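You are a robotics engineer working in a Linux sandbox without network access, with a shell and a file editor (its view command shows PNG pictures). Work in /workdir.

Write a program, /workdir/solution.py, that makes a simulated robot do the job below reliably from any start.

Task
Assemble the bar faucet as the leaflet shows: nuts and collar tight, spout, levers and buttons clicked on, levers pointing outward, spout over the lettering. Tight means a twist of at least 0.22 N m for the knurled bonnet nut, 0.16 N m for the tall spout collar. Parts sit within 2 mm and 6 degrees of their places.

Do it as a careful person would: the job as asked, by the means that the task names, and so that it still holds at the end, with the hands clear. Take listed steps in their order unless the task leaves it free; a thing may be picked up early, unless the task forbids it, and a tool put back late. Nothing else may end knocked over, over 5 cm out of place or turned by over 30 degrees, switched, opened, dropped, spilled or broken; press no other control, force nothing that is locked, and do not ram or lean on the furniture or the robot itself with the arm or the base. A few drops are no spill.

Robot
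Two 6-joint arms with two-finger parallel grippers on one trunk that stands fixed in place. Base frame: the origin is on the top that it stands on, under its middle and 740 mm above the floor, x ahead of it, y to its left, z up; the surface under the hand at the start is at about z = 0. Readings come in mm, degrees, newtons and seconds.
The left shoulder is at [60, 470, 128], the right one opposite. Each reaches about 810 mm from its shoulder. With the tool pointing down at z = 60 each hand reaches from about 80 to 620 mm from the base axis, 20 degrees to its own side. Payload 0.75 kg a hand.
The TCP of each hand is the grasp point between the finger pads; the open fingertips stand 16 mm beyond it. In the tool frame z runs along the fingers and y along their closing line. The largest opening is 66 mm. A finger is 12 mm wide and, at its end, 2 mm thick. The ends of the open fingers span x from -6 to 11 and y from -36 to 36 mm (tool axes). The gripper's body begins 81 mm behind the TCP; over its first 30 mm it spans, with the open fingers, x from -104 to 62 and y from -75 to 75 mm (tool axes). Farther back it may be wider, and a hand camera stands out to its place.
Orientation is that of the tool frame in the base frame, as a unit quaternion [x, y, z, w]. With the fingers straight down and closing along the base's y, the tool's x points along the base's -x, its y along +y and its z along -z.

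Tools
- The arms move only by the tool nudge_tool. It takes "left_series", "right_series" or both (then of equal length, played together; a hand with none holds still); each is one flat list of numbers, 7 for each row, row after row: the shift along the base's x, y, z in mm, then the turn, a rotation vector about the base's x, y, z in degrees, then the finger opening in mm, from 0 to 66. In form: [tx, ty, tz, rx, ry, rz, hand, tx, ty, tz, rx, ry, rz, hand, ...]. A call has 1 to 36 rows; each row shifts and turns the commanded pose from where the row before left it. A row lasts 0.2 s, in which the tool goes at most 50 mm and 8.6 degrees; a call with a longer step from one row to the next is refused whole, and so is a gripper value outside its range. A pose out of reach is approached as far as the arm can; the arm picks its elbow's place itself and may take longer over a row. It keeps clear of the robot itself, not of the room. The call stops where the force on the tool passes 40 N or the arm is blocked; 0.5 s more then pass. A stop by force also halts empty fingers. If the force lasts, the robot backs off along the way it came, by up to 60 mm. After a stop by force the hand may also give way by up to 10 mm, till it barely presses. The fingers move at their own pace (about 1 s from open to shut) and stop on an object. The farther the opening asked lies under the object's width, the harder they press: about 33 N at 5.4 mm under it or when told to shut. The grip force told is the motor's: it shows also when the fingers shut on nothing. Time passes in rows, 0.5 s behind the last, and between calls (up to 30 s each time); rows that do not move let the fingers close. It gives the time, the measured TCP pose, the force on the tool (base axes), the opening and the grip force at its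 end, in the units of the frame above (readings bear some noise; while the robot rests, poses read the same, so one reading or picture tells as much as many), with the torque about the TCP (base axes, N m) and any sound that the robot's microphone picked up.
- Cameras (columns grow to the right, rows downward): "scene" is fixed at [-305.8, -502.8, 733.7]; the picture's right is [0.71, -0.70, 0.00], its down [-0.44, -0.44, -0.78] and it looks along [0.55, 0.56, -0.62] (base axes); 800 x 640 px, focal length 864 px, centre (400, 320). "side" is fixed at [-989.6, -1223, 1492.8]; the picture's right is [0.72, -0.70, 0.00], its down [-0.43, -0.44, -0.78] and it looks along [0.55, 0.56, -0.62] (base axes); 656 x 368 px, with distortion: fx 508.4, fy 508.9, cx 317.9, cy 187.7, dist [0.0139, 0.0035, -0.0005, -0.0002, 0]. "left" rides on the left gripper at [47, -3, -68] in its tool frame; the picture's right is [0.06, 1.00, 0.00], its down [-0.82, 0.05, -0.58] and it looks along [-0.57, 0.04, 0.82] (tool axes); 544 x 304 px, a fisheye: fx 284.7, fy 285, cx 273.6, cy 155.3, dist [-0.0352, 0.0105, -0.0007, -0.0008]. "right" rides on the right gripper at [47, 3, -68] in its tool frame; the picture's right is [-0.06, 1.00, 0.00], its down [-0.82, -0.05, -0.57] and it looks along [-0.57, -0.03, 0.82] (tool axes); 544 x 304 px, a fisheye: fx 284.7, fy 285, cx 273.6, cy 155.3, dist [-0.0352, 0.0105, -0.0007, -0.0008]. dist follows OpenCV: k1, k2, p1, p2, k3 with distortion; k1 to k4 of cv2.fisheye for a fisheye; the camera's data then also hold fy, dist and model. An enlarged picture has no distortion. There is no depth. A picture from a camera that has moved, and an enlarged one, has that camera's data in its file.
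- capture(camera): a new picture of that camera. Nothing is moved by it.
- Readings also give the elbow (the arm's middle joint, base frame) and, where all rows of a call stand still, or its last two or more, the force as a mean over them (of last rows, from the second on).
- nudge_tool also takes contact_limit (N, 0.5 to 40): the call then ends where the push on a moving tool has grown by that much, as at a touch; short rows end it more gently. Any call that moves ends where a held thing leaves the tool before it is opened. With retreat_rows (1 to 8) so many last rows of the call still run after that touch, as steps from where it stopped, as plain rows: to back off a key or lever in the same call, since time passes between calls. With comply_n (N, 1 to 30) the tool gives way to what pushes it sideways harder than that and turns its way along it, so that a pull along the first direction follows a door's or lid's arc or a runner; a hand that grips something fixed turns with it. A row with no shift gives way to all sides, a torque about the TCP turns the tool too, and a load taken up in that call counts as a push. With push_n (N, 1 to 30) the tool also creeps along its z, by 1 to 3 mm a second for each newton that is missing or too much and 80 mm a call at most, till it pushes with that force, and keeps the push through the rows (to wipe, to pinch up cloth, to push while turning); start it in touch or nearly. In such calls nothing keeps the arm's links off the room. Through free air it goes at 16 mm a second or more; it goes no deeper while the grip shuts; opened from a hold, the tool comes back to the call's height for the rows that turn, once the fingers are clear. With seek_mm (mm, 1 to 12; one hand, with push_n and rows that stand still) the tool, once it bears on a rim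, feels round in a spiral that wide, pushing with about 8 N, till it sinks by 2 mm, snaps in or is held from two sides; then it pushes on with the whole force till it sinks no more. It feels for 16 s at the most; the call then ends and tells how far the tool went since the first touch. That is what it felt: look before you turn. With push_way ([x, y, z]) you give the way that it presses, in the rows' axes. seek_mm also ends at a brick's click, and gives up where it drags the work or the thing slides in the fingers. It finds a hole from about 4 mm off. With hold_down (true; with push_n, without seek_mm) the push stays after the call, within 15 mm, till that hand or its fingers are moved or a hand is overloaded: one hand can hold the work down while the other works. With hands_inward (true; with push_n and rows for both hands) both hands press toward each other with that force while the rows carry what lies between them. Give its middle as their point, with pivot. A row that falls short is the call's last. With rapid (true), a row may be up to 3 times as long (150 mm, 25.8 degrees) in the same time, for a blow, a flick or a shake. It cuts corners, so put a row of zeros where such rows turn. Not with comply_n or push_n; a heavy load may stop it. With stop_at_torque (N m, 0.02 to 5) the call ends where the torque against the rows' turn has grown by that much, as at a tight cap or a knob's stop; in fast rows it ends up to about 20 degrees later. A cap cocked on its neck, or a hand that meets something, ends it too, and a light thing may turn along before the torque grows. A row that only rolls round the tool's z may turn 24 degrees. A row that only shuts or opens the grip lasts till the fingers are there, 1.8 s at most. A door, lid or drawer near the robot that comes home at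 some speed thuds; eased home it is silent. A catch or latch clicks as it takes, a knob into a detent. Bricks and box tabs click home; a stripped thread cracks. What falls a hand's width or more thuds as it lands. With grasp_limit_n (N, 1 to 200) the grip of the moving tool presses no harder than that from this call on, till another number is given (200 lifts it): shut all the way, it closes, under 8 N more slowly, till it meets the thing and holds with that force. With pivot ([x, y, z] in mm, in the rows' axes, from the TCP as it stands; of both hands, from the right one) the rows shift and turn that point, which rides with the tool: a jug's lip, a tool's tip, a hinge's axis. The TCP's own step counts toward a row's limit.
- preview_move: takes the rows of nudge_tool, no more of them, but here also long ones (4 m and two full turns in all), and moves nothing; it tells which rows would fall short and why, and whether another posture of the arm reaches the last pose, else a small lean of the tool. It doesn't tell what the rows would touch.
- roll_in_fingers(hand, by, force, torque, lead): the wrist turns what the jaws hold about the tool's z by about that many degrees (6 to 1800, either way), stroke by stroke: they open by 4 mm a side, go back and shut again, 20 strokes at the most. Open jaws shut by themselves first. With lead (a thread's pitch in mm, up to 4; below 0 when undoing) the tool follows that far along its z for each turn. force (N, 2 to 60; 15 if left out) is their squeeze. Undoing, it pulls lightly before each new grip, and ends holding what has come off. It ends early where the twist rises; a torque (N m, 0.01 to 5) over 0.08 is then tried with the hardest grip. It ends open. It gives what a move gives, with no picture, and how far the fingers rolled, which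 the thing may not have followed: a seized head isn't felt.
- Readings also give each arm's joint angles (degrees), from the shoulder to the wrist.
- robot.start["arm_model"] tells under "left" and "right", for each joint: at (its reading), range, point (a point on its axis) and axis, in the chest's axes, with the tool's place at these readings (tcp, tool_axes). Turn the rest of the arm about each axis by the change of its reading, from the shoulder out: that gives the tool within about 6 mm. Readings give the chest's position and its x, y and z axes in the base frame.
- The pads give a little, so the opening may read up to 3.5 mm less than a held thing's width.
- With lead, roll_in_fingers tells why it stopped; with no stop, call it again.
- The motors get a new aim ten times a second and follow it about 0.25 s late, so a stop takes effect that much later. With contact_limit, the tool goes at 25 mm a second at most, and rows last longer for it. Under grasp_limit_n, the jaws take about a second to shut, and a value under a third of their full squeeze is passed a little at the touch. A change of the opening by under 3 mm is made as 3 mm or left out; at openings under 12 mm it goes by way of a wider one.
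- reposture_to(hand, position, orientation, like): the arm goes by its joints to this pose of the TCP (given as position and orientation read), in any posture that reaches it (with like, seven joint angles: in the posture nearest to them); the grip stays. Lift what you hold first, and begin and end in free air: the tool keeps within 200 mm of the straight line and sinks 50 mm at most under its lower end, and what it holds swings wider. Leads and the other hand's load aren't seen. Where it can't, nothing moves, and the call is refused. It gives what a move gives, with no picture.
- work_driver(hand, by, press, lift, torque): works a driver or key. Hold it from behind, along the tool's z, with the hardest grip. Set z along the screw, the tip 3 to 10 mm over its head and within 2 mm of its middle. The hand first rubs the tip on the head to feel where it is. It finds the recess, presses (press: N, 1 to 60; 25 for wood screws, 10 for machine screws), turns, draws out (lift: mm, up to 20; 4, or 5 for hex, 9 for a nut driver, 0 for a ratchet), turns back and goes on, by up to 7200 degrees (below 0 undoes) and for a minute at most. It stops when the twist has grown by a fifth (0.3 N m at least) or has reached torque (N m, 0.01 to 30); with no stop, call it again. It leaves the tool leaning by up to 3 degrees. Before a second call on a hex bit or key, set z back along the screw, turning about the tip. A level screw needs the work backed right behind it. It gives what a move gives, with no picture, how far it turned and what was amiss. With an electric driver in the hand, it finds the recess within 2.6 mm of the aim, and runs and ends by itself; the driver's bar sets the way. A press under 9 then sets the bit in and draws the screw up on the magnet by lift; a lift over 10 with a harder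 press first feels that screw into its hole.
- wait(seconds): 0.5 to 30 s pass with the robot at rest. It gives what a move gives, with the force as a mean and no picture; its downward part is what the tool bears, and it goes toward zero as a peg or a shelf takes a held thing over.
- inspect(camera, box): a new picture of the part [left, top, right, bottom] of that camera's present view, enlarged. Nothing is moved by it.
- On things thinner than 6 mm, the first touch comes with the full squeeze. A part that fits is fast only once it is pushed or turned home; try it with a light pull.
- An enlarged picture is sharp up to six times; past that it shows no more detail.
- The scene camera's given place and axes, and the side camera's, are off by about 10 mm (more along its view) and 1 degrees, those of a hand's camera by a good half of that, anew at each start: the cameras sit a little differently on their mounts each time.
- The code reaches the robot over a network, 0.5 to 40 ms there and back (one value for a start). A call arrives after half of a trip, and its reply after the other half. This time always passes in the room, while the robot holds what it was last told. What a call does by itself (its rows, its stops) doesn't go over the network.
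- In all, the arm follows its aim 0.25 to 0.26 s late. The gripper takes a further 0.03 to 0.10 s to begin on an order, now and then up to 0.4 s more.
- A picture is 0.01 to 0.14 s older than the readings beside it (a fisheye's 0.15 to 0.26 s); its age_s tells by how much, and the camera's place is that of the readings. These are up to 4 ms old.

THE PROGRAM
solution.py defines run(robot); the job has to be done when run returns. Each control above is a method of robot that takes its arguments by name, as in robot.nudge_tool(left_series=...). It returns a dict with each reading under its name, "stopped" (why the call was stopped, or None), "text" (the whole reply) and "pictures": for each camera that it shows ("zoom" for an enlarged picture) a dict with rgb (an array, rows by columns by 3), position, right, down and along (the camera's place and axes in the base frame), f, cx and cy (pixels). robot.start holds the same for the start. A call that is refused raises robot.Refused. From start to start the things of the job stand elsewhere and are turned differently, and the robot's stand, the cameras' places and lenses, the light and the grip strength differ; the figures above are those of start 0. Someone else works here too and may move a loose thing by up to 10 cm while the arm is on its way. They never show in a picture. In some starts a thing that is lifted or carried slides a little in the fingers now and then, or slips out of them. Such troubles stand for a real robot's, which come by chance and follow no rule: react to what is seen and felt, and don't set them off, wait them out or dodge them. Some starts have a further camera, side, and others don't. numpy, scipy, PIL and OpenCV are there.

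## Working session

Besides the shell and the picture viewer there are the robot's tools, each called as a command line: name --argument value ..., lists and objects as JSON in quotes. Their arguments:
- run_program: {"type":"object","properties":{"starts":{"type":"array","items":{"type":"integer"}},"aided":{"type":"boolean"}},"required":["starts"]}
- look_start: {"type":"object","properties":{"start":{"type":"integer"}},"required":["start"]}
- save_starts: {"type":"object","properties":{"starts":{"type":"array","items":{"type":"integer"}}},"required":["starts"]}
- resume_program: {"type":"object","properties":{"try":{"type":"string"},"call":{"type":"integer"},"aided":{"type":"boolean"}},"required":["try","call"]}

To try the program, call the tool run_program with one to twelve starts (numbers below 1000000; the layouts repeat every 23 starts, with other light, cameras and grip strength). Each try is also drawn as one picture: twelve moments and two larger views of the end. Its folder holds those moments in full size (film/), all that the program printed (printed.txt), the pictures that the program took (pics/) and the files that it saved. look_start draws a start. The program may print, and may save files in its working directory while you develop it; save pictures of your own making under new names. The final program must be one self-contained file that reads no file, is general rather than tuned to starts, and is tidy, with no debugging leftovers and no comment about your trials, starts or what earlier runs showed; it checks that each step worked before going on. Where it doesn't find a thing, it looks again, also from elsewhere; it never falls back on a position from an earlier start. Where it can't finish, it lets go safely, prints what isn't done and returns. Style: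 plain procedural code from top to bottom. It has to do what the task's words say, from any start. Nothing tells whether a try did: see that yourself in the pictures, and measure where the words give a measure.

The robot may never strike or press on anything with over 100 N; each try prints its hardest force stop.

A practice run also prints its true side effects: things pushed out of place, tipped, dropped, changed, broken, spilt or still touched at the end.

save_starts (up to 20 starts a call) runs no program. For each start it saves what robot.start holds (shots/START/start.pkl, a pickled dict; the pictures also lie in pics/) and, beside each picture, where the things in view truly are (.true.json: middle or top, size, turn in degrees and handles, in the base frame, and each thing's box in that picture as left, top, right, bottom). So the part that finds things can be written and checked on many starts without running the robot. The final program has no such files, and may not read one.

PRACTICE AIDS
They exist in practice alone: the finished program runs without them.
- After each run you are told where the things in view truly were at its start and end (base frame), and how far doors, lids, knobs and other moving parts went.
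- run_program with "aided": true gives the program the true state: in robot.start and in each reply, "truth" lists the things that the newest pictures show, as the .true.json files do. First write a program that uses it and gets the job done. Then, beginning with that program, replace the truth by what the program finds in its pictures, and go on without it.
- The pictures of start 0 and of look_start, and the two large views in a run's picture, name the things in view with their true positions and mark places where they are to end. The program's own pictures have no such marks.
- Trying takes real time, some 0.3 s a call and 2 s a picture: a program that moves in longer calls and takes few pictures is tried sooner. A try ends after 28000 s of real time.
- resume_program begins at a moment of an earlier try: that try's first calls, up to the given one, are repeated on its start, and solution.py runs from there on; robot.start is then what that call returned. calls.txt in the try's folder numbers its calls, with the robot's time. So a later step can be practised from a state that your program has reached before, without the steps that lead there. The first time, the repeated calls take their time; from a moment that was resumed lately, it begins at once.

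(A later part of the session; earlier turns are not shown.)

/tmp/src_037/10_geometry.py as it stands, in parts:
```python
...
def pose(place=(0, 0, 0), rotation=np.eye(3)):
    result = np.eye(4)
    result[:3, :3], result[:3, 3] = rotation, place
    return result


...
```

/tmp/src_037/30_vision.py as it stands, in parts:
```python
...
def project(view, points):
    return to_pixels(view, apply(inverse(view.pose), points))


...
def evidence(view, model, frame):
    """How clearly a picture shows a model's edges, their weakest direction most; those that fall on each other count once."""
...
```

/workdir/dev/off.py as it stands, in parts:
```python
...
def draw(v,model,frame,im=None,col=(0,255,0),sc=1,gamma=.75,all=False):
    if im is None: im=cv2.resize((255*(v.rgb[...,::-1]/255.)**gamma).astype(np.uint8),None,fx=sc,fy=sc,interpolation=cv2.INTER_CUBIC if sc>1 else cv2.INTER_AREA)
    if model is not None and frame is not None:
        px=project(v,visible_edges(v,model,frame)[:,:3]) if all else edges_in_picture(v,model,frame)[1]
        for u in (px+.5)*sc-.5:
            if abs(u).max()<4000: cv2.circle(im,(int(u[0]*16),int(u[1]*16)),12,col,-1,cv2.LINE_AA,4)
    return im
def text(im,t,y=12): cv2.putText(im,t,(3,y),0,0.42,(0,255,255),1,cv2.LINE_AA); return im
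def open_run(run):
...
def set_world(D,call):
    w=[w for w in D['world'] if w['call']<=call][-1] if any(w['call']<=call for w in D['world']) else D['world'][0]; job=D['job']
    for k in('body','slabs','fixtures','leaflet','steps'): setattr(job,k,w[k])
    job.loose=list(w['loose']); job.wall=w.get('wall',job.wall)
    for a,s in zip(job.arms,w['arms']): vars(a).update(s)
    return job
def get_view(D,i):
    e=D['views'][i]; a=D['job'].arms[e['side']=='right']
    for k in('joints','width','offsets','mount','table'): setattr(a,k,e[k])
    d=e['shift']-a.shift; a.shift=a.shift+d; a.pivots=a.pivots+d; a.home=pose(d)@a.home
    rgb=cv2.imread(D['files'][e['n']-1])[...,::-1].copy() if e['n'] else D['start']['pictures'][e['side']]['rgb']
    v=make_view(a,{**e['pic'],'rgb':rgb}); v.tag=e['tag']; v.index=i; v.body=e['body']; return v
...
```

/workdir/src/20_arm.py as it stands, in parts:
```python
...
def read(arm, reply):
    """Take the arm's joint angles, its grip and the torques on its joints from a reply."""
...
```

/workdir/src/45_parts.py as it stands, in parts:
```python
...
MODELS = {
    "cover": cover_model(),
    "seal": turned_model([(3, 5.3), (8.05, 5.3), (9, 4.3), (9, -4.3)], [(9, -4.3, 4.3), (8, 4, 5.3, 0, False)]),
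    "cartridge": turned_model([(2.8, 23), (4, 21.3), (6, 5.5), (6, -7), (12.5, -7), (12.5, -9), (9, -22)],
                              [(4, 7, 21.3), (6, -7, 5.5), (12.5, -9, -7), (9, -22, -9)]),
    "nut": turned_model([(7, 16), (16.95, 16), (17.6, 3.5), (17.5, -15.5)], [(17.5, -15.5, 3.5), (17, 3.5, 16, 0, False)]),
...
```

run_program --starts '[12,13,14,15,16,17,18,19,20,21,22]'

```text
start 12: the program ran to its end; ended at 1482 s after 972 calls; force stops 0; side effects: none; picture: runs/039_start12/film.png
truly, at the start (base frame, mm): brass tap body middle [318.0, 15.0, 36.0], turned -86.0 degrees; chrome deck cover middle [421.0, 253.0, 18.0], turned 78.0 degrees; seat seal middle [425.0, 113.0, 5.0], turned 176.0 degrees; seat seal middle [330.0, 403.0, 5.0], turned 102.0 degrees; seat seal middle [222.0, 266.0, 15.0], turned 82.0 degrees; valve cartridge middle [332.0, 314.0, 33.0], turned -93.0 degrees; valve cartridge middle [200.0, 212.0, 23.0], turned -17.0 degrees; knurled bonnet nut middle [507.0, -263.0, 16.0], turned 57.0 degrees; knurled bonnet nut middle [455.0, -42.0, 16.0], turned -178.0 degrees; tall spout collar middle [250.0, -408.0, 18.0], turned -23.0 degrees; red banded lever middle [312.0, -197.0, 24.0], turned -90.0 degrees; blue banded lever middle [414.0, -380.0, 14.0], turned 21.0 degrees; index button middle [432.0, -159.0, 16.0], turned -90.0 degrees; index button middle [432.0, -219.0, 16.0], turned -90.0 degrees; gooseneck spout middle [377.0, -304.0, 100.0], turned -90.0 degrees; spout parts board middle [337.0, -234.0, 27.0], turned -90.0 degrees
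truly, at the end (base frame, mm): brass tap body middle [315.0, 17.0, 36.0], turned -86.0 degrees; chrome deck cover middle [314.0, 17.0, 44.0], turned 93.0 degrees; seat seal middle [315.0, 16.0, 51.0], turned 154.0 degrees; seat seal middle [318.0, -34.0, 51.0], turned -36.0 degrees; seat seal middle [312.0, 67.0, 51.0], turned 104.0 degrees; valve cartridge middle [312.0, 67.0, 80.0], turned -119.0 degrees; valve cartridge middle [318.0, -34.0, 80.0], turned -60.0 degrees; knurled bonnet nut middle [318.0, -34.0, 70.0], turned 94.0 degrees; knurled bonnet nut middle [312.0, 67.0, 70.0], turned -172.0 degrees; tall spout collar middle [315.0, 17.0, 76.0], turned -107.0 degrees; red banded lever middle [310.0, 92.0, 101.0], turned -86.0 degrees; blue banded lever middle [320.0, -59.0, 101.0], turned -87.0 degrees; index button middle [312.0, 67.0, 116.0], turned -41.0 degrees; index button middle [318.0, -34.0, 116.0], turned -72.0 degrees; gooseneck spout middle [274.0, 13.0, 146.0], turned -86.0 degrees; valve parts board middle [339.0, 269.0, 5.0], turned -93.0 degrees
The faucet is assembled.
calls 972 pics 352 real 1966 cpu 235

start 13: the program ran to its end; ended at 1558 s after 1053 calls; force stops 0; side effects: none; picture: runs/039_start13/film.png
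truly, at the start (base frame, mm): brass tap body middle [323.0, -3.0, 36.0], turned -89.0 degrees; chrome deck cover middle [398.0, 217.0, 18.0], turned -151.0 degrees; seat seal middle [267.0, 211.0, 15.0], turned -61.0 degrees; seat seal middle [323.0, 445.0, 5.0], turned 66.0 degrees; seat seal middle [147.0, 64.0, 5.0], turned -176.0 degrees; valve cartridge middle [325.0, 305.0, 33.0], turned -90.0 degrees; valve cartridge middle [518.0, 340.0, 10.0], turned -90.0 degrees; knurled bonnet nut middle [225.0, -110.0, 16.0], turned -77.0 degrees; knurled bonnet nut middle [443.0, -105.0, 16.0], turned -66.0 degrees; tall spout collar middle [420.0, -388.0, 18.0], turned 129.0 degrees; red banded lever middle [310.0, -202.0, 24.0], turned -90.0 degrees; blue banded lever middle [155.0, -331.0, 14.0], turned 160.0 degrees; index button middle [430.0, -165.0, 16.0], turned -90.0 degrees; index button middle [430.0, -225.0, 16.0], turned -90.0 degrees; gooseneck spout middle [375.0, -310.0, 100.0], turned -90.0 degrees; valve parts board middle [335.0, 260.0, 5.0], turned -90.0 degrees
truly, at the end (base frame, mm): brass tap body middle [322.0, -4.0, 36.0], turned -89.0 degrees; chrome deck cover middle [322.0, -3.0, 44.0], turned 91.0 degrees; seat seal middle [322.0, 48.0, 51.0], turned -56.0 degrees; seat seal middle [322.0, -54.0, 51.0], turned -33.0 degrees; seat seal middle [322.0, -3.0, 51.0], turned 162.0 degrees; valve cartridge middle [321.0, 47.0, 80.0], turned -118.0 degrees; valve cartridge middle [323.0, -54.0, 80.0], turned 130.0 degrees; knurled bonnet nut middle [321.0, 47.0, 70.0], turned -75.0 degrees; knurled bonnet nut middle [322.0, -54.0, 70.0], turned -62.0 degrees; tall spout collar middle [322.0, -4.0, 76.0], turned -78.0 degrees; red banded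 lever middle [321.0, 72.0, 101.0], turned -90.0 degrees; blue banded lever middle [322.0, -79.0, 101.0], turned -90.0 degrees; index button middle [321.0, 47.0, 116.0], turned -45.0 degrees; index button middle [322.0, -54.0, 116.0], turned -62.0 degrees; gooseneck spout middle [281.0, -4.0, 146.0], turned -89.0 degrees; valve parts board middle [335.0, 260.0, 5.0], turned -90.0 degrees
#377 cart-1: the fingers missed the cartridge
The faucet is assembled.
calls 1053 pics 384 real 2059 cpu 245

start 14: the program ran to its end; ended at 1379 s after 922 calls; force stops 0; side effects: none; picture: runs/039_start14/film.png
truly, at the start (base frame, mm): brass tap body middle [273.0, 4.0, 36.0], turned -87.0 degrees; chrome deck cover middle [384.0, 287.0, 18.0], turned -19.0 degrees; seat seal middle [376.0, -65.0, 5.0], turned -87.0 degrees; seat seal middle [328.0, 204.0, 15.0], turned -2.0 degrees; seat seal middle [388.0, 108.0, 5.0], turned 4.0 degrees; valve cartridge middle [275.0, 305.0, 33.0], turned -90.0 degrees; valve cartridge middle [175.0, -18.0, 23.0], turned 172.0 degrees; knurled bonnet nut middle [283.0, -403.0, 16.0], turned -103.0 degrees; knurled bonnet nut middle [433.0, -281.0, 16.0], turned -166.0 degrees; tall spout collar middle [182.0, -194.0, 28.0], turned -101.0 degrees; red banded lever middle [260.0, -202.0, 24.0], turned -90.0 degrees; blue banded lever middle [135.0, -272.0, 14.0], turned 71.0 degrees; index button middle [380.0, -165.0, 16.0], turned -90.0 degrees; index button middle [380.0, -225.0, 16.0], turned -90.0 degrees; gooseneck spout middle [325.0, -310.0, 100.0], turned -90.0 degrees; leaflet middle [558.0, 6.0, 133.0], turned -91.0 degrees
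truly, at the end (base frame, mm): brass tap body middle [270.0, 7.0, 36.0], turned -87.0 degrees; chrome deck cover middle [269.0, 6.0, 44.0], turned -87.0 degrees; seat seal middle [273.0, -44.0, 51.0], turned -67.0 degrees; seat seal middle [267.0, 57.0, 51.0], turned 4.0 degrees; seat seal middle [270.0, 7.0, 51.0], turned -30.0 degrees; valve cartridge middle [267.0, 57.0, 80.0], turned -101.0 degrees; valve cartridge middle [273.0, -44.0, 80.0], turned -141.0 degrees; knurled bonnet nut middle [273.0, -44.0, 70.0], turned -6.0 degrees; knurled bonnet nut middle [267.0, 57.0, 70.0], turned 96.0 degrees; tall spout collar middle [270.0, 7.0, 76.0], turned 91.0 degrees; red banded lever middle [266.0, 82.0, 101.0], turned -87.0 degrees; blue banded lever middle [274.0, -69.0, 101.0], turned -87.0 degrees; index button middle [267.0, 57.0, 116.0], turned -71.0 degrees; index button middle [273.0, -44.0, 116.0], turned -71.0 degrees; gooseneck spout middle [229.0, 5.0, 146.0], turned -87.0 degrees; valve parts board middle [285.0, 260.0, 5.0], turned -90.0 degrees
#277 seal-1: the seal is no longer there
The faucet is assembled.
calls 922 pics 334 real 1929 cpu 219

start 15: the program ran to its end; ended at 1332 s after 872 calls; force stops 0; side effects: none; picture: runs/039_start15/film.png
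truly, at the start (base frame, mm): brass tap body middle [299.0, -36.0, 36.0], turned -88.0 degrees; chrome deck cover middle [400.0, 323.0, 18.0], turned -67.0 degrees; seat seal middle [429.0, 61.0, 5.0], turned -80.0 degrees; seat seal middle [196.0, -140.0, 5.0], turned -162.0 degrees; seat seal middle [1.0, 87.0, 5.0], turned 28.0 degrees; valve cartridge middle [294.0, 280.0, 33.0], turned -96.0 degrees; valve cartridge middle [163.0, -40.0, 23.0], turned -35.0 degrees; knurled bonnet nut middle [424.0, -36.0, 16.0], turned -8.0 degrees; knurled bonnet nut middle [421.0, -99.0, 16.0], turned -53.0 degrees; tall spout collar middle [107.0, -297.0, 18.0], turned -89.0 degrees; red banded lever middle [260.0, -252.0, 24.0], turned -90.0 degrees; blue banded lever middle [396.0, -444.0, 14.0], turned -29.0 degrees; index button middle [380.0, -215.0, 16.0], turned -90.0 degrees; index button middle [380.0, -275.0, 16.0], turned -90.0 degrees; gooseneck spout middle [325.0, -360.0, 100.0], turned -90.0 degrees; spout parts board middle [285.0, -290.0, 27.0], turned -90.0 degrees
truly, at the end (base frame, mm): brass tap body middle [296.0, -36.0, 36.0], turned -89.0 degrees; chrome deck cover middle [296.0, -36.0, 44.0], turned 91.0 degrees; seat seal middle [294.0, 14.0, 51.0], turned 3.0 degrees; seat seal middle [295.0, -36.0, 51.0], turned -136.0 degrees; valve cartridge middle [294.0, 14.0, 80.0], turned -110.0 degrees; valve cartridge middle [297.0, -87.0, 80.0], turned -47.0 degrees; knurled bonnet nut middle [295.0, 14.0, 70.0], turned -92.0 degrees; knurled bonnet nut middle [297.0, -87.0, 70.0], turned -138.0 degrees; tall spout collar middle [296.0, -36.0, 76.0], turned -82.0 degrees; red banded lever middle [294.0, 39.0, 101.0], turned -89.0 degrees;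 blue banded lever middle [297.0, -112.0, 101.0], turned -89.0 degrees; index button middle [295.0, 14.0, 116.0], turned -135.0 degrees; index button middle [297.0, -87.0, 116.0], turned -58.0 degrees; gooseneck spout middle [254.0, -37.0, 146.0], turned -89.0 degrees; spout parts board middle [285.0, -290.0, 27.0], turned -90.0 degrees; valve parts board middle [300.0, 234.0, 5.0], turned -96.0 degrees
The faucet is assembled.
calls 872 pics 309 real 1808 cpu 190

start 16: the program ran to its end; ended at 1353 s after 887 calls; force stops 0; side effects: none; picture: runs/039_start16/film.png
truly, at the start (base frame, mm): brass tap body middle [277.0, -36.0, 36.0], turned -94.0 degrees; chrome deck cover middle [388.0, 290.0, 18.0], turned -84.0 degrees; seat seal middle [124.0, 139.0, 5.0], turned -77.0 degrees; seat seal middle [140.0, 68.0, 5.0], turned 139.0 degrees; seat seal middle [151.0, -133.0, 5.0], turned 21.0 degrees; valve cartridge middle [275.0, 255.0, 33.0], turned -90.0 degrees; valve cartridge middle [166.0, 341.0, 23.0], turned -55.0 degrees; knurled bonnet nut middle [237.0, -430.0, 16.0], turned 10.0 degrees; knurled bonnet nut middle [462.0, -302.0, 16.0], turned -114.0 degrees; tall spout collar middle [180.0, -389.0, 28.0], turned -92.0 degrees; red banded lever middle [268.0, -246.0, 24.0], turned -88.0 degrees; blue banded lever middle [328.0, -249.0, 24.0], turned -88.0 degrees; index button middle [387.0, -204.0, 16.0], turned -88.0 degrees; index button middle [389.0, -264.0, 16.0], turned -88.0 degrees; gooseneck spout middle [337.0, -352.0, 100.0], turned -88.0 degrees; leaflet middle [556.0, -13.0, 133.0], turned -87.0 degrees
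truly, at the end (base frame, mm): brass tap body middle [273.0, -39.0, 36.0], turned -94.0 degrees; chrome deck cover middle [273.0, -39.0, 44.0], turned -94.0 degrees; seat seal middle [276.0, 12.0, 51.0], turned -67.0 degrees; seat seal middle [270.0, -90.0, 51.0], turned 115.0 degrees; seat seal middle [273.0, -39.0, 51.0], turned -23.0 degrees; valve cartridge middle [276.0, 12.0, 80.0], turned -110.0 degrees; valve cartridge middle [269.0, -90.0, 80.0], turned 120.0 degrees; knurled bonnet nut middle [269.0, -90.0, 70.0], turned 69.0 degrees; knurled bonnet nut middle [276.0, 12.0, 70.0], turned -72.0 degrees; tall spout collar middle [273.0, -39.0, 76.0], turned -99.0 degrees; red banded lever middle [278.0, 36.0, 101.0], turned -94.0 degrees; blue banded lever middle [268.0, -115.0, 101.0], turned -94.0 degrees; index button middle [276.0, 12.0, 116.0], turned -63.0 degrees; index button middle [269.0, -90.0, 116.0], turned -66.0 degrees; gooseneck spout middle [232.0, -35.0, 146.0], turned -95.0 degrees; valve parts board middle [285.0, 210.0, 5.0], turned -90.0 degrees
The faucet is assembled.
calls 887 pics 326 real 1798 cpu 205

start 17: the program ran to its end; ended at 1675 s after 1083 calls; force stops 0; side effects: none; picture: runs/039_start17/film.png
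truly, at the start (base frame, mm): brass tap body middle [325.0, 5.0, 36.0], turned -88.0 degrees; chrome deck cover middle [383.0, 313.0, 18.0], turned 94.0 degrees; seat seal middle [449.0, 418.0, 5.0], turned -76.0 degrees; seat seal middle [232.0, 323.0, 15.0], turned -85.0 degrees; seat seal middle [430.0, 74.0, 5.0], turned 39.0 degrees; valve cartridge middle [314.0, 300.0, 33.0], turned -95.0 degrees; valve cartridge middle [483.0, 287.0, 23.0], turned -118.0 degrees; knurled bonnet nut middle [215.0, -93.0, 16.0], turned -118.0 degrees; knurled bonnet nut middle [190.0, -377.0, 16.0], turned -20.0 degrees; tall spout collar middle [497.0, -292.0, 18.0], turned -16.0 degrees; red banded lever middle [310.0, -202.0, 24.0], turned -90.0 degrees; blue banded lever middle [239.0, -298.0, 24.0], turned 120.0 degrees; index button middle [430.0, -165.0, 16.0], turned -90.0 degrees; index button middle [430.0, -225.0, 16.0], turned -90.0 degrees; gooseneck spout middle [375.0, -310.0, 100.0], turned -90.0 degrees; valve parts board middle [320.0, 255.0, 5.0], turned -95.0 degrees
truly, at the end (base frame, mm): brass tap body middle [323.0, 6.0, 36.0], turned -87.0 degrees; chrome deck cover middle [323.0, 7.0, 44.0], turned 92.0 degrees; valve cartridge middle [321.0, 57.0, 80.0], turned -123.0 degrees; valve cartridge middle [325.0, -45.0, 80.0], turned 167.0 degrees; knurled bonnet nut middle [321.0, 57.0, 70.0], turned -84.0 degrees; knurled bonnet nut middle [325.0, -45.0, 70.0], turned 142.0 degrees; tall spout collar middle [323.0, 6.0, 76.0], turned -92.0 degrees; red banded lever middle [321.0, 82.0, 101.0], turned -89.0 degrees; blue banded lever middle [327.0, -69.0, 101.0], turned -87.0 degrees; index button middle [321.0, 57.0, 116.0], turned -43.0 degrees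; index button middle [325.0, -45.0, 116.0], turned -73.0 degrees; gooseneck spout middle [282.0, 4.0, 146.0], turned -87.0 degrees; valve parts board middle [320.0, 255.0, 5.0], turned -95.0 degrees; spout parts board middle [336.0, -240.0, 27.0], turned -90.0 degrees; leaflet middle [590.0, 7.0, 133.0], turned -92.0 degrees
#208 seal1: the seal is no longer there
#553 nut-1: the nut slipped out of the fingers
#854 leve-1: the lever slipped out of the fingers
The faucet is assembled.
calls 1083 pics 385 real 2293 cpu 260

start 18: the program ran to its end; ended at 1372 s after 895 calls; force stops 0; side effects: none; picture: runs/039_start18/film.png
truly, at the start (base frame, mm): brass tap body middle [295.0, -39.0, 36.0], turned -93.0 degrees; chrome deck cover middle [447.0, 138.0, 16.0], turned 99.0 degrees; seat seal middle [85.0, 178.0, 5.0], turned -119.0 degrees; seat seal middle [538.0, 238.0, 5.0], turned 84.0 degrees; seat seal middle [385.0, 308.0, 15.0], turned 148.0 degrees; valve cartridge middle [310.0, 263.0, 33.0], turned -87.0 degrees; valve cartridge middle [460.0, -31.0, 23.0], turned -168.0 degrees; knurled bonnet nut middle [317.0, -442.0, 16.0], turned -107.0 degrees; knurled bonnet nut middle [443.0, -164.0, 21.0], turned -117.0 degrees; tall spout collar middle [253.0, -255.0, 28.0], turned -82.0 degrees; red banded lever middle [310.0, -252.0, 24.0], turned -90.0 degrees; blue banded lever middle [446.0, -448.0, 14.0], turned -8.0 degrees; index button middle [430.0, -215.0, 16.0], turned -90.0 degrees; index button middle [430.0, -275.0, 16.0], turned -90.0 degrees; gooseneck spout middle [375.0, -360.0, 100.0], turned -90.0 degrees; spout parts board middle [335.0, -290.0, 27.0], turned -90.0 degrees
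truly, at the end (base frame, mm): brass tap body middle [291.0, -42.0, 36.0], turned -93.0 degrees; chrome deck cover middle [291.0, -43.0, 44.0], turned -93.0 degrees; seat seal middle [291.0, -42.0, 51.0], turned 177.0 degrees; valve cartridge middle [293.0, 8.0, 80.0], turned -105.0 degrees; valve cartridge middle [288.0, -93.0, 80.0], turned -157.0 degrees; knurled bonnet nut middle [288.0, -93.0, 70.0], turned -16.0 degrees; knurled bonnet nut middle [293.0, 8.0, 70.0], turned -145.0 degrees; tall spout collar middle [291.0, -42.0, 76.0], turned -99.0 degrees; red banded lever middle [294.0, 33.0, 101.0], turned -92.0 degrees; blue banded lever middle [287.0, -118.0, 101.0], turned -92.0 degrees; index button middle [293.0, 8.0, 116.0], turned -63.0 degrees; index button middle [288.0, -93.0, 116.0], turned -63.0 degrees; gooseneck spout middle [250.0, -39.0, 146.0], turned -94.0 degrees; valve parts board middle [322.0, 218.0, 5.0], turned -87.0 degrees; spout parts board middle [334.0, -290.0, 27.0], turned -90.0 degrees; leaflet middle [612.0, -67.0, 133.0], turned -92.0 degrees
The faucet is assembled.
calls 895 pics 320 real 1783 cpu 200

start 19: the program ran to its end; ended at 2157 s after 1358 calls; force stops 1, the hardest at 40 N; side effects: none; picture: runs/039_start19/film.png
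truly, at the start (base frame, mm): brass tap body middle [314.0, 14.0, 36.0], turned -89.0 degrees; chrome deck cover middle [291.0, 216.0, 18.0], turned -27.0 degrees; seat seal middle [115.0, 162.0, 5.0], turned -151.0 degrees; seat seal middle [277.0, 312.0, 15.0], turned -76.0 degrees; seat seal middle [158.0, 70.0, 5.0], turned -94.0 degrees; valve cartridge middle [323.0, 312.0, 33.0], turned -89.0 degrees; valve cartridge middle [407.0, 437.0, 10.0], turned -158.0 degrees; knurled bonnet nut middle [401.0, -388.0, 17.0], turned -174.0 degrees; knurled bonnet nut middle [194.0, -119.0, 20.0], turned -77.0 degrees; tall spout collar middle [204.0, -388.0, 18.0], turned -47.0 degrees; red banded lever middle [310.0, -202.0, 24.0], turned -90.0 degrees; blue banded lever middle [432.0, 98.0, 14.0], turned 74.0 degrees; index button middle [430.0, -165.0, 16.0], turned -90.0 degrees; index button middle [430.0, -225.0, 16.0], turned -90.0 degrees; gooseneck spout middle [375.0, -310.0, 100.0], turned -90.0 degrees; valve parts board middle [334.0, 267.0, 5.0], turned -89.0 degrees
truly, at the end (base frame, mm): brass tap body middle [308.0, 16.0, 36.0], turned -87.0 degrees; chrome deck cover middle [308.0, 16.0, 44.0], turned -88.0 degrees; seat seal middle [306.0, 66.0, 51.0], turned -118.0 degrees; valve cartridge middle [306.0, 67.0, 80.0], turned -117.0 degrees; valve cartridge middle [311.0, -35.0, 80.0], turned -54.0 degrees; knurled bonnet nut middle [311.0, -35.0, 70.0], turned -9.0 degrees; knurled bonnet nut middle [306.0, 66.0, 70.0], turned -113.0 degrees; tall spout collar middle [308.0, 16.0, 76.0], turned 84.0 degrees; red banded lever middle [304.0, 91.0, 101.0], turned -86.0 degrees; blue banded lever middle [312.0, -60.0, 101.0], turned -88.0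 degrees; index button middle [306.0, 66.0, 116.0], turned -51.0 degrees; index button middle [311.0, -35.0, 116.0], turned -47.0 degrees; gooseneck spout middle [267.0, 15.0, 146.0], turned -88.0 degrees; valve parts board middle [334.0, 267.0, 5.0], turned -89.0 degrees; spout parts board middle [334.0, -240.0, 27.0], turned -90.0 degrees
#349 cart-1: the cartridge is no longer there
#372 cart-1: the cartridge is no longer there
#394 cart-1: the cartridge is no longer there
#417 cart-1: the cartridge is no longer there
#440 cart-1: the cartridge is no longer there
#462 cart-1: the cartridge is no longer there
#485 cart-1: the cartridge is no longer there
#507 cart-1: the cartridge is no longer there
#530 cart-1: the cartridge is no longer there
#1074 butt1: the button is no longer there
The faucet is assembled.
calls 1358 pics 567 real 2819 cpu 340

start 20: the program ran to its end; ended at 1420 s after 942 calls; force stops 0; side effects: none; picture: runs/039_start20/film.png
truly, at the start (base frame, mm): brass tap body middle [311.0, 17.0, 36.0], turned -88.0 degrees; chrome deck cover middle [396.0, 200.0, 18.0], turned -12.0 degrees; seat seal middle [262.0, 421.0, 5.0], turned 64.0 degrees; seat seal middle [69.0, 254.0, 5.0], turned -118.0 degrees; seat seal middle [469.0, 83.0, 5.0], turned -161.0 degrees; valve cartridge middle [325.0, 305.0, 33.0], turned -90.0 degrees; valve cartridge middle [211.0, 8.0, 23.0], turned -11.0 degrees; knurled bonnet nut middle [166.0, 145.0, 16.0], turned 150.0 degrees; knurled bonnet nut middle [167.0, -273.0, 16.0], turned 23.0 degrees; tall spout collar middle [442.0, -96.0, 18.0], turned 125.0 degrees; red banded lever middle [310.0, -202.0, 24.0], turned -90.0 degrees; blue banded lever middle [337.0, -393.0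, 14.0], turned -88.0 degrees; index button middle [430.0, -165.0, 16.0], turned -90.0 degrees; index button middle [430.0, -225.0, 16.0], turned -90.0 degrees; gooseneck spout middle [375.0, -310.0, 100.0], turned -90.0 degrees; spout parts board middle [335.0, -240.0, 27.0], turned -90.0 degrees
truly, at the end (base frame, mm): brass tap body middle [308.0, 15.0, 36.0], turned -88.0 degrees; chrome deck cover middle [308.0, 15.0, 44.0], turned -88.0 degrees; seat seal middle [306.0, 65.0, 51.0], turned 16.0 degrees; seat seal middle [310.0, -36.0, 51.0], turned 79.0 degrees; seat seal middle [308.0, 14.0, 51.0], turned -71.0 degrees; valve cartridge middle [306.0, 66.0, 80.0], turned -118.0 degrees; valve cartridge middle [310.0, -36.0, 80.0], turned 34.0 degrees; knurled bonnet nut middle [306.0, 65.0, 70.0], turned 156.0 degrees; knurled bonnet nut middle [310.0, -36.0, 70.0], turned 14.0 degrees; tall spout collar middle [308.0, 15.0, 76.0], turned -94.0 degrees; red banded lever middle [305.0, 90.0, 101.0], turned -87.0 degrees; blue banded lever middle [310.0, -61.0, 101.0], turned -89.0 degrees; index button middle [306.0, 65.0, 116.0], turned -44.0 degrees; index button middle [310.0, -36.0, 116.0], turned -59.0 degrees; gooseneck spout middle [267.0, 15.0, 146.0], turned -90.0 degrees; valve parts board middle [335.0, 260.0, 5.0], turned -90.0 degrees
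#242 seal0: the seal is no longer there
The faucet is assembled.
calls 942 pics 346 real 1873 cpu 233

start 21: the program ran to its end; ended at 1418 s after 972 calls; force stops 0; side effects: none; picture: runs/039_start21/film.png
truly, at the start (base frame, mm): brass tap body middle [335.0, -1.0, 36.0], turned -92.0 degrees; chrome deck cover middle [431.0, 254.0, 18.0], turned -95.0 degrees; seat seal middle [145.0, 85.0, 5.0], turned -49.0 degrees; seat seal middle [278.0, 158.0, 15.0], turned 6.0 degrees; seat seal middle [456.0, 77.0, 5.0], turned 125.0 degrees; valve cartridge middle [345.0, 307.0, 33.0], turned -95.0 degrees; valve cartridge middle [183.0, 265.0, 23.0], turned 49.0 degrees; knurled bonnet nut middle [470.0, -119.0, 21.0], turned -71.0 degrees; knurled bonnet nut middle [384.0, -193.0, 26.0], turned 10.0 degrees; tall spout collar middle [257.0, -404.0, 18.0], turned -17.0 degrees; red banded lever middle [310.0, -202.0, 24.0], turned -90.0 degrees; blue banded lever middle [172.0, -156.0, 14.0], turned -50.0 degrees; index button middle [430.0, -165.0, 16.0], turned -90.0 degrees; index button middle [430.0, -225.0, 16.0], turned -90.0 degrees; gooseneck spout middle [375.0, -310.0, 100.0], turned -90.0 degrees; spout parts board middle [335.0, -240.0, 27.0], turned -90.0 degrees
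truly, at the end (base frame, mm): brass tap body middle [331.0, -1.0, 36.0], turned -91.0 degrees; chrome deck cover middle [332.0, -2.0, 44.0], turned -91.0 degrees; seat seal middle [330.0, -51.0, 51.0], turned -64.0 degrees; seat seal middle [333.0, 49.0, 51.0], turned 2.0 degrees; valve cartridge middle [333.0, 50.0, 80.0], turned -126.0 degrees; valve cartridge middle [330.0, -52.0, 80.0], turned 32.0 degrees; knurled bonnet nut middle [333.0, 50.0, 70.0], turned -71.0 degrees; knurled bonnet nut middle [330.0, -52.0, 70.0], turned 25.0 degrees; tall spout collar middle [331.0, -1.0, 76.0], turned -114.0 degrees; red banded lever middle [333.0, 74.0, 101.0], turned -91.0 degrees; blue banded lever middle [330.0, -76.0, 101.0], turned -91.0 degrees; index button middle [333.0, 50.0, 115.0], turned -45.0 degrees; index button middle [330.0, -52.0, 116.0], turned -61.0 degrees; gooseneck spout middle [290.0, -1.0, 146.0], turned -90.0 degrees; spout parts board middle [335.0, -240.0, 27.0], turned -90.0 degrees; valve parts board middle [351.0, 261.0, 5.0], turned -95.0 degrees
The faucet is assembled.
calls 972 pics 340 real 1942 cpu 210

start 22: the program ran to its end; ended at 1687 s after 1109 calls; force stops 0; side effects: none; picture: runs/039_start22/film.png
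truly, at the start (base frame, mm): brass tap body middle [321.0, 14.0, 36.0], turned -87.0 degrees; chrome deck cover middle [489.0, 290.0, 17.0], turned -5.0 degrees; seat seal middle [200.0, -74.0, 5.0], turned -121.0 degrees; seat seal middle [400.0, 193.0, 15.0], turned -145.0 degrees; seat seal middle [339.0, 199.0, 15.0], turned 132.0 degrees; valve cartridge middle [337.0, 310.0, 33.0], turned -85.0 degrees; valve cartridge middle [181.0, 155.0, 23.0], turned -113.0 degrees; knurled bonnet nut middle [304.0, -383.0, 16.0], turned 39.0 degrees; knurled bonnet nut middle [480.0, -294.0, 16.0], turned 180.0 degrees; tall spout collar middle [448.0, -55.0, 18.0], turned 53.0 degrees; red banded lever middle [310.0, -202.0, 24.0], turned -90.0 degrees; blue banded lever middle [386.0, -391.0, 10.0], turned -26.0 degrees; index button middle [430.0, -165.0, 16.0], turned -90.0 degrees; index button middle [430.0, -225.0, 16.0], turned -90.0 degrees; gooseneck spout middle [375.0, -310.0, 100.0], turned -90.0 degrees; valve parts board middle [352.0, 266.0, 5.0], turned -85.0 degrees
truly, at the end (base frame, mm): brass tap body middle [319.0, 12.0, 36.0], turned -89.0 degrees; chrome deck cover middle [319.0, 12.0, 44.0], turned -89.0 degrees; seat seal middle [319.0, 12.0, 51.0], turned -99.0 degrees; seat seal middle [320.0, -38.0, 51.0], turned 34.0 degrees; seat seal middle [318.0, 63.0, 51.0], turned 122.0 degrees; valve cartridge middle [320.0, -39.0, 80.0], turned -126.0 degrees; knurled bonnet nut middle [320.0, -39.0, 70.0], turned 151.0 degrees; knurled bonnet nut middle [318.0, 63.0, 70.0], turned 59.0 degrees; tall spout collar middle [319.0, 12.0, 76.0], turned -52.0 degrees; red banded lever middle [317.0, 88.0, 101.0], turned -88.0 degrees; blue banded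 lever middle [320.0, -64.0, 101.0], turned -89.0 degrees; index button middle [318.0, 63.0, 116.0], turned -43.0 degrees; index button middle [320.0, -39.0, 116.0], turned -55.0 degrees; gooseneck spout middle [277.0, 11.0, 146.0], turned -88.0 degrees; valve parts board middle [352.0, 266.0, 5.0], turned -85.0 degrees; spout parts board middle [334.0, -240.0, 27.0], turned -90.0 degrees
#812 leve-1: the lever is no longer there
The faucet is assembled.
calls 1109 pics 385 real 2238 cpu 263
```

```bash
cd /workdir; grep -H "tight route\|!!" runs/039*/log.txt | grep -v "heard: snap\|torque grew" | cut -c1-200; grep -n "carry_out  <cartridge -1>" runs/039_start19/log.txt | head -3; awk '/carry_out  <cartridge -1>/{n++} n>=1 && n<=2' runs/039_start19/log.txt | cut -c1-200 | head -70
```

```text
runs/039_start13/log.txt:#469 v220     !! left hand out of reach, approached as far as the arm can: row 1 (row 1: the arm can't take that pose from this posture; short by 0.0 mm and 3.0 degrees)
runs/039_start17/log.txt:#553 v231     !! stopped in row 6 (right hand): the held thing left the tool
runs/039_start17/log.txt:#854 v311     !! stopped in row 7 (right hand): the held thing left the tool
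runs/039_start20/log.txt:#713 v277     tight route 22 3 9
runs/039_start20/log.txt:#726 v280      tight route 7 1 25
234:#322 v168  carry_out  <cartridge -1>
263:#353 v178  carry_out  <cartridge -1>
280:#376 v191  carry_out  <cartridge -1>
#322 v168  carry_out  <cartridge -1>
#322 v168   fetch  <cartridge -1>
#322 v168    -> find 1 cpu 0.0
#322 v168    -> plan_for plan left cost -1 slant 75 place [185.   15.   12.4] tilt 90 yaw -150 cpu 0.5
#322 v168    examine left ( cartridge [414.4 439.   11.1] tilt 107 yaw -163 m1.7)
#324 v169     -> identify at [414.4 439. ] ( cartridge [414.6 438.1  11.6] tilt 111 yaw -163 m1.8) cpu 0.9
#326 v171      -> identify at [458. 386.] None cpu 0.9
#326 v171    -> examine ( cartridge [414.6 438.1  11.6] tilt 111 yaw -163 m1.8) cpu 2.2
#326 v171    -> plan_for plan left cost -1 slant 75 place [185.   15.   12.4] tilt 90 yaw -150 cpu 0.3
#326 v171    take_hold left ( cartridge [414.6 438.1  11.6] tilt 111 yaw -163 m1.8) grip [ 0.  12.4 -0.3] sl75 open 32
#328 v172      fit cartridge 0.42 n108 moved [-0.2  2.9 -0.9  0.2  0.1  0.5]
#332 v173      fit cartridge 0.43 n123 moved [ 0.2 -0.3 -1.3  0.1 -0.  -0.3]
#336 v173    -> take_hold w 11.0 tq [-0.4 -1.8 -1.6 -0.1  0.4 -0. ] cpu 0.5
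#336 v173    lift left
#338 v174      fit cartridge 0.51 n68 moved [ 1.2 -3.8 -0.   3.1  1.2  0.4]
#338 v174     -> sight_held True [ 1.1  0.  13.6] z [ 9.5 -0.1 -3.2] cpu 0.2
#338 v174    set_down left [185.   15.   12.4] tilt 90 yaw -150
#340 v175      fit cartridge 0.55 n64 moved [-0.   0.  -0.6  3.4  1.9 -0.3]
#340 v175     -> sight_held True [ 1.3  0.  14.1] z [ 9.2 -0.  -3.8] cpu 0.2
#347 v175    -> find 1 cpu 0.0
#347 v175    -> plan_for plan left cost -1 slant 45 place [185.  15.  22.] tilt 0 yaw 0 cpu 0.3
#347 v175    examine left ( cartridge [184.5  13.7  12.4] tilt 90 yaw -150 m1.8)
#349 v176     -> identify at [184.5  13.7] None cpu 1.0
#349 v176  TROUBLE the cartridge is no longer there @ carry_out/fetch/examine/lose
#349 v176  recover  <cartridge -1>
#349 v176   free_hand left
#350 v176   free_hand right
#350 v176   regain_body left
#353 v178    fit asm 0.60 n630 moved [-0.1 -0.3 -0.7  0.1 -0.1 -0.1]
#353 v178  carry_out  <cartridge -1>
#353 v178   fetch  <cartridge -1>
#356 v180      -> identify at [188.   2.] ( cartridge [184.5  13.   14.9] tilt 77 yaw -150 m2.1) cpu 1.0
#357 v181      -> identify at [ 208. -162.] None cpu 0.6
#363 v184      -> identify at [204.  56.] None cpu 0.7
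#367 v186      -> identify at [254.   4.] None cpu 1.0
#370 v188      -> identify at [252. 114.] None cpu 1.0
#370 v188    -> find 1 cpu 5.7
#370 v188    -> plan_for plan left cost 52 slant 30 place False cpu 0.4
#370 v188    examine left ( cartridge [184.5  13.   14.9] tilt 77 yaw -150 m2.1)
#372 v189     -> identify at [184.5  13. ] None cpu 1.0
#372 v189  TROUBLE the cartridge is no longer there @ carry_out/fetch/examine/lose
#372 v189  recover  <cartridge -1>
#372 v189   free_hand left
#373 v189   free_hand right
#373 v189   regain_body left
#376 v191    fit asm 0.60 n627 moved [-0.3  0.2 -0.1  0.  -0.  -0. ]
```

```bash
cd /workdir && awk '/carry_out  <cartridge -1>/{n++} /carry_out  <nut 1>/{n=100} n>=9 && n<100' runs/039_start19/log.txt | cut -c1-200 | tail -95; echo; awk '/carry_out  <cartridge -1>/{n++} /carry_out  <nut 1>/{n=100} n>=1 && n<100' runs/039_start13/log.txt | cut -c1-200 | head -60
```

```text
#511 v266  carry_out  <cartridge -1>
#511 v266   fetch  <cartridge -1>
#514 v268      -> identify at [188.   4.] ( cartridge [184.5  13.1  14.9] tilt 77 yaw -150 m2.0) cpu 0.9
#520 v271      -> identify at [208.  58.] None cpu 0.6
#521 v272      -> identify at [194.  38.] None cpu 0.9
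#525 v274      -> identify at [252.   4.] None cpu 0.9
#528 v276      -> identify at [254. 114.] None cpu 1.0
#528 v276    -> find 1 cpu 5.6
#528 v276    -> plan_for plan left cost 52 slant 30 place False cpu 0.3
#528 v276    examine left ( cartridge [184.5  13.1  14.9] tilt 77 yaw -150 m2.0)
#530 v277     -> identify at [184.5  13.1] None cpu 0.9
#530 v277  TROUBLE the cartridge is no longer there @ carry_out/fetch/examine/lose
#530 v277  recover  <cartridge -1>
#530 v277   free_hand left
#531 v277   free_hand right
#531 v277   regain_body left
#534 v279    fit asm 0.60 n630 moved [ 0.  -0.2 -0.   0.  -0.  -0. ]
#534 v279  carry_out  <cartridge -1>
#534 v279   fetch  <cartridge -1>
#537 v281      -> identify at [188.   4.] ( cartridge [184.5  13.   15. ] tilt 77 yaw -150 m2.0) cpu 0.9
#538 v282      -> identify at [ 208. -160.] None cpu 0.6
#544 v285      -> identify at [196.  42.] None cpu 0.9
#548 v287      -> identify at [252.   2.] None cpu 1.0
#550 v288    -> find 1 cpu 4.6
#550 v288    -> plan_for plan left cost 52 slant 30 place False cpu 0.3
#550 v288    examine left ( cartridge [184.5  13.   15. ] tilt 77 yaw -150 m2.0)
#552 v289     -> identify at [184.5  13. ] ( cartridge [185.4  13.2  14.2] tilt 79 yaw -150 m1.7) cpu 0.9
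#554 v291      -> identify at [248.  66.] None cpu 0.8
#555 v292      -> identify at [154.  34.] None cpu 0.9
#555 v292    -> examine ( cartridge [185.4  13.2  14.2] tilt 79 yaw -150 m1.7) cpu 3.0
#555 v292    -> plan_for plan left cost 53 slant 30 place False cpu 0.2
#555 v292    take_hold left ( cartridge [185.4  13.2  14.2] tilt 79 yaw -150 m1.7) grip [0.  8.9 8.2] sl30 open 32
#557 v293      fit cartridge 0.53 n98 moved [0.2 0.1 0.4 2.2 1.3 0.7]
#561 v294      fit cartridge 0.53 n96 moved [-0.1 -0.1 -0.4 -0.1 -0.1  0.1]
#564 v294    -> take_hold w 11.0 tq [-0.2 -1.8  1.  -0.  -0.5 -0. ] cpu 0.4
#564 v294    lift left
#566 v295      fit cartridge 0.53 n46 moved [ 1.3 -2.4  1.5 -1.  -0.6 -0.1]
#566 v295     -> sight_held True [ 1.7 -0.1 12.1] z [ 5.1  0.1 -8.6] cpu 0.2
#566 v295   put_on left <cartridge -1>
#566 v295     bring_over left <cartridge -1>
#568 v296       fit asm 0.75 n118 moved [ 1.1  0.3 -0.4  0.1 -0.2 -0. ]
#568 v296      -> sight_body [324.2  14.5  71.2] tilt 0 yaw 1 cpu 0.1
#569 v297       fit cartridge 0.67 n47 moved [-0.1  0.  -1.4 -0.4  0.5  0.1]
#569 v297      -> sight_held True [ 1.  -0.  13.4] z [ 5.   0.  -8.7] cpu 0.2
#572 v298       fit cartridge 0.70 n45 moved [ 0.   0.  -0.1  0.1 -0.   0. ]
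#572 v298      -> sight_held True [ 1.  -0.  13.5] z [ 5.   0.  -8.6] cpu 0.2
#573 v298    -> bring_over [  0.6 -50.9  27.2] tilt 0 yaw -45 cpu 0.6
#578 v298    -> sink True [ -0.7 -51.1   9.6] tilt 1 yaw -45 w 11.0 tq [-0.6 -2.5  0.5  0.1 -0.3  0. ] cpu 0.0
#578 v298    leave_on left <cartridge -1>
#580 v298   check  <cartridge -1> left
#581 v299     fit asm 0.69 n276 moved [ 0.2 -0.1  0.3  0.2 -0.   0.1]
#581 v299    -> sight_body [324.4  14.4  71.5] tilt 0 yaw 1 cpu 0.1
#582 v300     fit asm 0.80 n94 moved [-0.1 -0.2  2.1 -0.3  0.  -0. ]
#582 v300    -> check_part [ -0.1 -51.   10.1] tilt 0 yaw -45 cpu 0.1

#364 v181  carry_out  <cartridge -1>
#364 v181   fetch  <cartridge -1>
#364 v181    -> find 1 cpu 0.0
#364 v181    -> plan_for plan left cost -1 slant 90 place [185.    0.   12.4] tilt 90 yaw -60 cpu 0.9
#364 v181    examine left ( cartridge [515.8 340.4  11. ] tilt 108 yaw 86 m1.7)
#366 v182     -> identify at [515.8 340.4] ( cartridge [515.1 341.8  13. ] tilt 109 yaw 86 m2.0) cpu 0.9
#368 v184      -> identify at [514. 368.] None cpu 0.8
#368 v184    -> examine ( cartridge [515.1 341.8  13. ] tilt 109 yaw 86 m2.0) cpu 2.0
#368 v184    -> plan_for plan left cost -1 slant 90 place [185.    0.   12.4] tilt 90 yaw -60 cpu 0.7
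#368 v184    take_hold left ( cartridge [515.1 341.8  13. ] tilt 109 yaw 86 m2.0) grip [-0.1 12.   3.3] sl90 open 32
#370 v185      fit cartridge 0.49 n107 moved [ 0.2 -0.7  0.5  0.1  0.5  0.9]
#373 v186      fit cartridge 0.51 n105 moved [-0.1 -0.3  1.1 -0.   0.3 -0.2]
#377 v186  TROUBLE the fingers missed the cartridge @ carry_out/fetch/take_hold/lose
#377 v186  recover  <cartridge -1>
#377 v186   free_hand left
#379 v186   free_hand right
#379 v186   regain_body right
#383 v188    fit asm 0.58 n620 moved [-0.7 -0.4 -0.2  0.1 -0.1 -0.1]
#383 v188  carry_out  <cartridge -1>
#383 v188   fetch  <cartridge -1>
#387 v190      -> identify at [496. 340.] None cpu 0.7
#388 v191      -> identify at [514. 338.] None cpu 0.7
#389 v192      -> identify at [450. 162.] None cpu 0.6
#392 v194      -> identify at [512. 338.] None cpu 0.8
#393 v195      -> identify at [454. 364.] None cpu 0.8
#394 v196      -> identify at [650. 414.] None cpu 0.5
#398 v198      -> identify at [508. 350.] ( cartridge [516.  340.1  11. ] tilt 107 yaw 87 m1.9) cpu 0.9
#399 v199      -> identify at [458. 370.] None cpu 0.8
#403 v201      -> identify at [450. 362.] None cpu 0.8
#406 v203      -> identify at [452. 370.] None cpu 0.8
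#406 v203    -> find 1 cpu 9.1
#406 v203    -> plan_for plan left cost -1 slant 90 place [170.    0.   12.4] tilt 90 yaw 180 cpu 0.4
#406 v203    examine left ( cartridge [516.  340.1  11. ] tilt 107 yaw 87 m1.9)
#408 v204     -> identify at [516.  340.1] ( cartridge [514.3 341.   13. ] tilt 110 yaw 86 m2.0) cpu 0.8
#410 v206      -> identify at [514. 366.] None cpu 0.8
#410 v206    -> examine ( cartridge [514.3 341.   13. ] tilt 110 yaw 86 m2.0) cpu 1.8
#410 v206    -> plan_for plan left cost -1 slant 90 place [170.    0.   12.4] tilt 90 yaw 180 cpu 0.2
#410 v206    take_hold left ( cartridge [514.3 341.   13. ] tilt 110 yaw 86 m2.0) grip [-0.1 12.  -3.3] sl90 open 32
#412 v207      fit cartridge 0.42 n133 moved [ 3.2 -1.4 -0.7  0.  -0.9  0.7]
#416 v208      fit cartridge 0.43 n131 moved [-0.3  0.4 -0.7  0.   1.1 -0. ]
#420 v208    -> take_hold w 11.1 tq [-0.1 -3.6 -2.6 -0.1  0.1  0. ] cpu 0.5
#420 v208    lift left
#422 v209      fit cartridge 0.50 n70 moved [-5.   0.4 -2.6 -0.1 -3.1  0.3]
#422 v209     -> sight_held True [ 0.4 -0.1 17.3] z [10.  -0.1 -0.5] cpu 0.2
#422 v209    set_down left [170.    0.   12.4] tilt 90 yaw 180
#424 v210      fit cartridge 0.50 n70 moved [-0.  -0.  -0.   0.3 -0.  -0.2]
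#424 v210     -> sight_held True [ 0.4 -0.1 17.3] z [10.  -0.  -0.6] cpu 0.2
#431 v210    -> find 1 cpu 0.0
#431 v210    -> plan_for plan left cost -1 slant 45 place [170.   0.  22.] tilt 0 yaw 0 cpu 0.2
#431 v210    examine left ( cartridge [170.6   0.6  12.4] tilt 90 yaw 180 m2.0)
#433 v211     -> identify at [170.6   0.6] ( cartridge [168.1   1.4  10. ] tilt 89 yaw -179 m2.2) cpu 0.9
#435 v213      -> identify at [146.  30.] None cpu 0.9
#436 v214      -> identify at [248.  24.] None cpu 0.8
#437 v215      -> identify at [202.  22.] None cpu 0.7
#438 v216      -> identify at [222.  22.] None cpu 0.5
#438 v216    -> examine ( cartridge [168.1   1.4  10. ] tilt 89 yaw -179 m2.2) cpu 4.3
#438 v216    -> plan_for plan left cost -1 slant 45 place [170.   0.  22.] tilt 0 yaw 0 cpu 0.1
#438 v216    take_hold left ( cartridge [168.1   1.4  10. ] tilt 89 yaw -179 m2.2) grip [-0.1 10.8  5.7] sl45 open 32
#440 v217      fit cartridge 0.48 n98 moved [0.2 0.9 1.9 0.1 0.  0. ]
#443 v218      fit cartridge 0.54 n110 moved [ 0.   0.8  0.6 -0.5 -0.  -0.1]
```

```bash
cd /workdir && cat dev/sv.py; cat > dev/v1.py <<'E'
exec(open('dev/off.py').read())
ims=[]
for run,idx in (('039_start19',[168,171,172,175,179,188]),('039_start13',[181,184,185,189,197,210])):
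    D=open_run(run)
    for i in idx:
        job=set_world(D,D['views'][i]['call']); v=get_view(D,i)
        fs=[f for f in D['fits'] if f['views'][-1]==i and f.get('name')=='cartridge' and f['found']]
        f=max(fs,key=lambda f:evidence(v,MODELS['cartridge'],f['found'].pose),default=None)
        im=draw(v,None,None); im2=draw(v,MODELS['cartridge'],f and f['found'].pose)
        c=project(v,f['found'].pose[:3,3]).astype(int) if f else (272,272); x,y=np.clip(np.array(c)-130,0,544-260)
        ims.append(text(np.hstack([im[y:y+260,x:x+260],im2[y:y+260,x:x+260]]),'%d %s'%(i,f and 'sc %.2f ev %.2f'%(f['found'].score,evidence(v,MODELS['cartridge'],f['found'].pose)))))
cv2.imwrite('m0.png',np.vstack([np.hstack(ims[i:i+3]) for i in range(0,12,3)]))
E
python dev/v1.py
```

```text
# montage of a run's views: sv.py run "selection" [size] [x: no fits]; draws the best fit made on each
exec(open('dev/off.py').read())
D=open_run(sys.argv[1]); N=len(D['views']); sel=eval(sys.argv[2]); S=int(sys.argv[3]) if len(sys.argv)>3 else 300; ims=[]
if isinstance(sel,str): sel=[i for i,e in enumerate(D['views']) if sel in e['tag']]
for i in sel:
    v=get_view(D,i%N); im=draw(v,None,None); t='%d #%d %s'%(i%N,D['views'][i]['call'],v.tag[:5]+v.tag[5:].split('/')[-1])
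    fs=[f for f in D['fits'] if i%N==f['views'][-1] and f['found']]
    if fs:
        f=max(fs,key=lambda f:(f['found'].merit/100-.2)*f['found'].count**.5); t+=' %s %.2f'%(f.get('name','')[:4],f['found'].score)
        if len(sys.argv)<=4: draw(v,f['model'],f['found'].pose,im)
    ims.append(text(cv2.resize(im,(S,S*im.shape[0]//im.shape[1]),interpolation=cv2.INTER_AREA if S<im.shape[1] else cv2.INTER_CUBIC),t))
grid(ims,max(1,1500//S),'m0.png')
```

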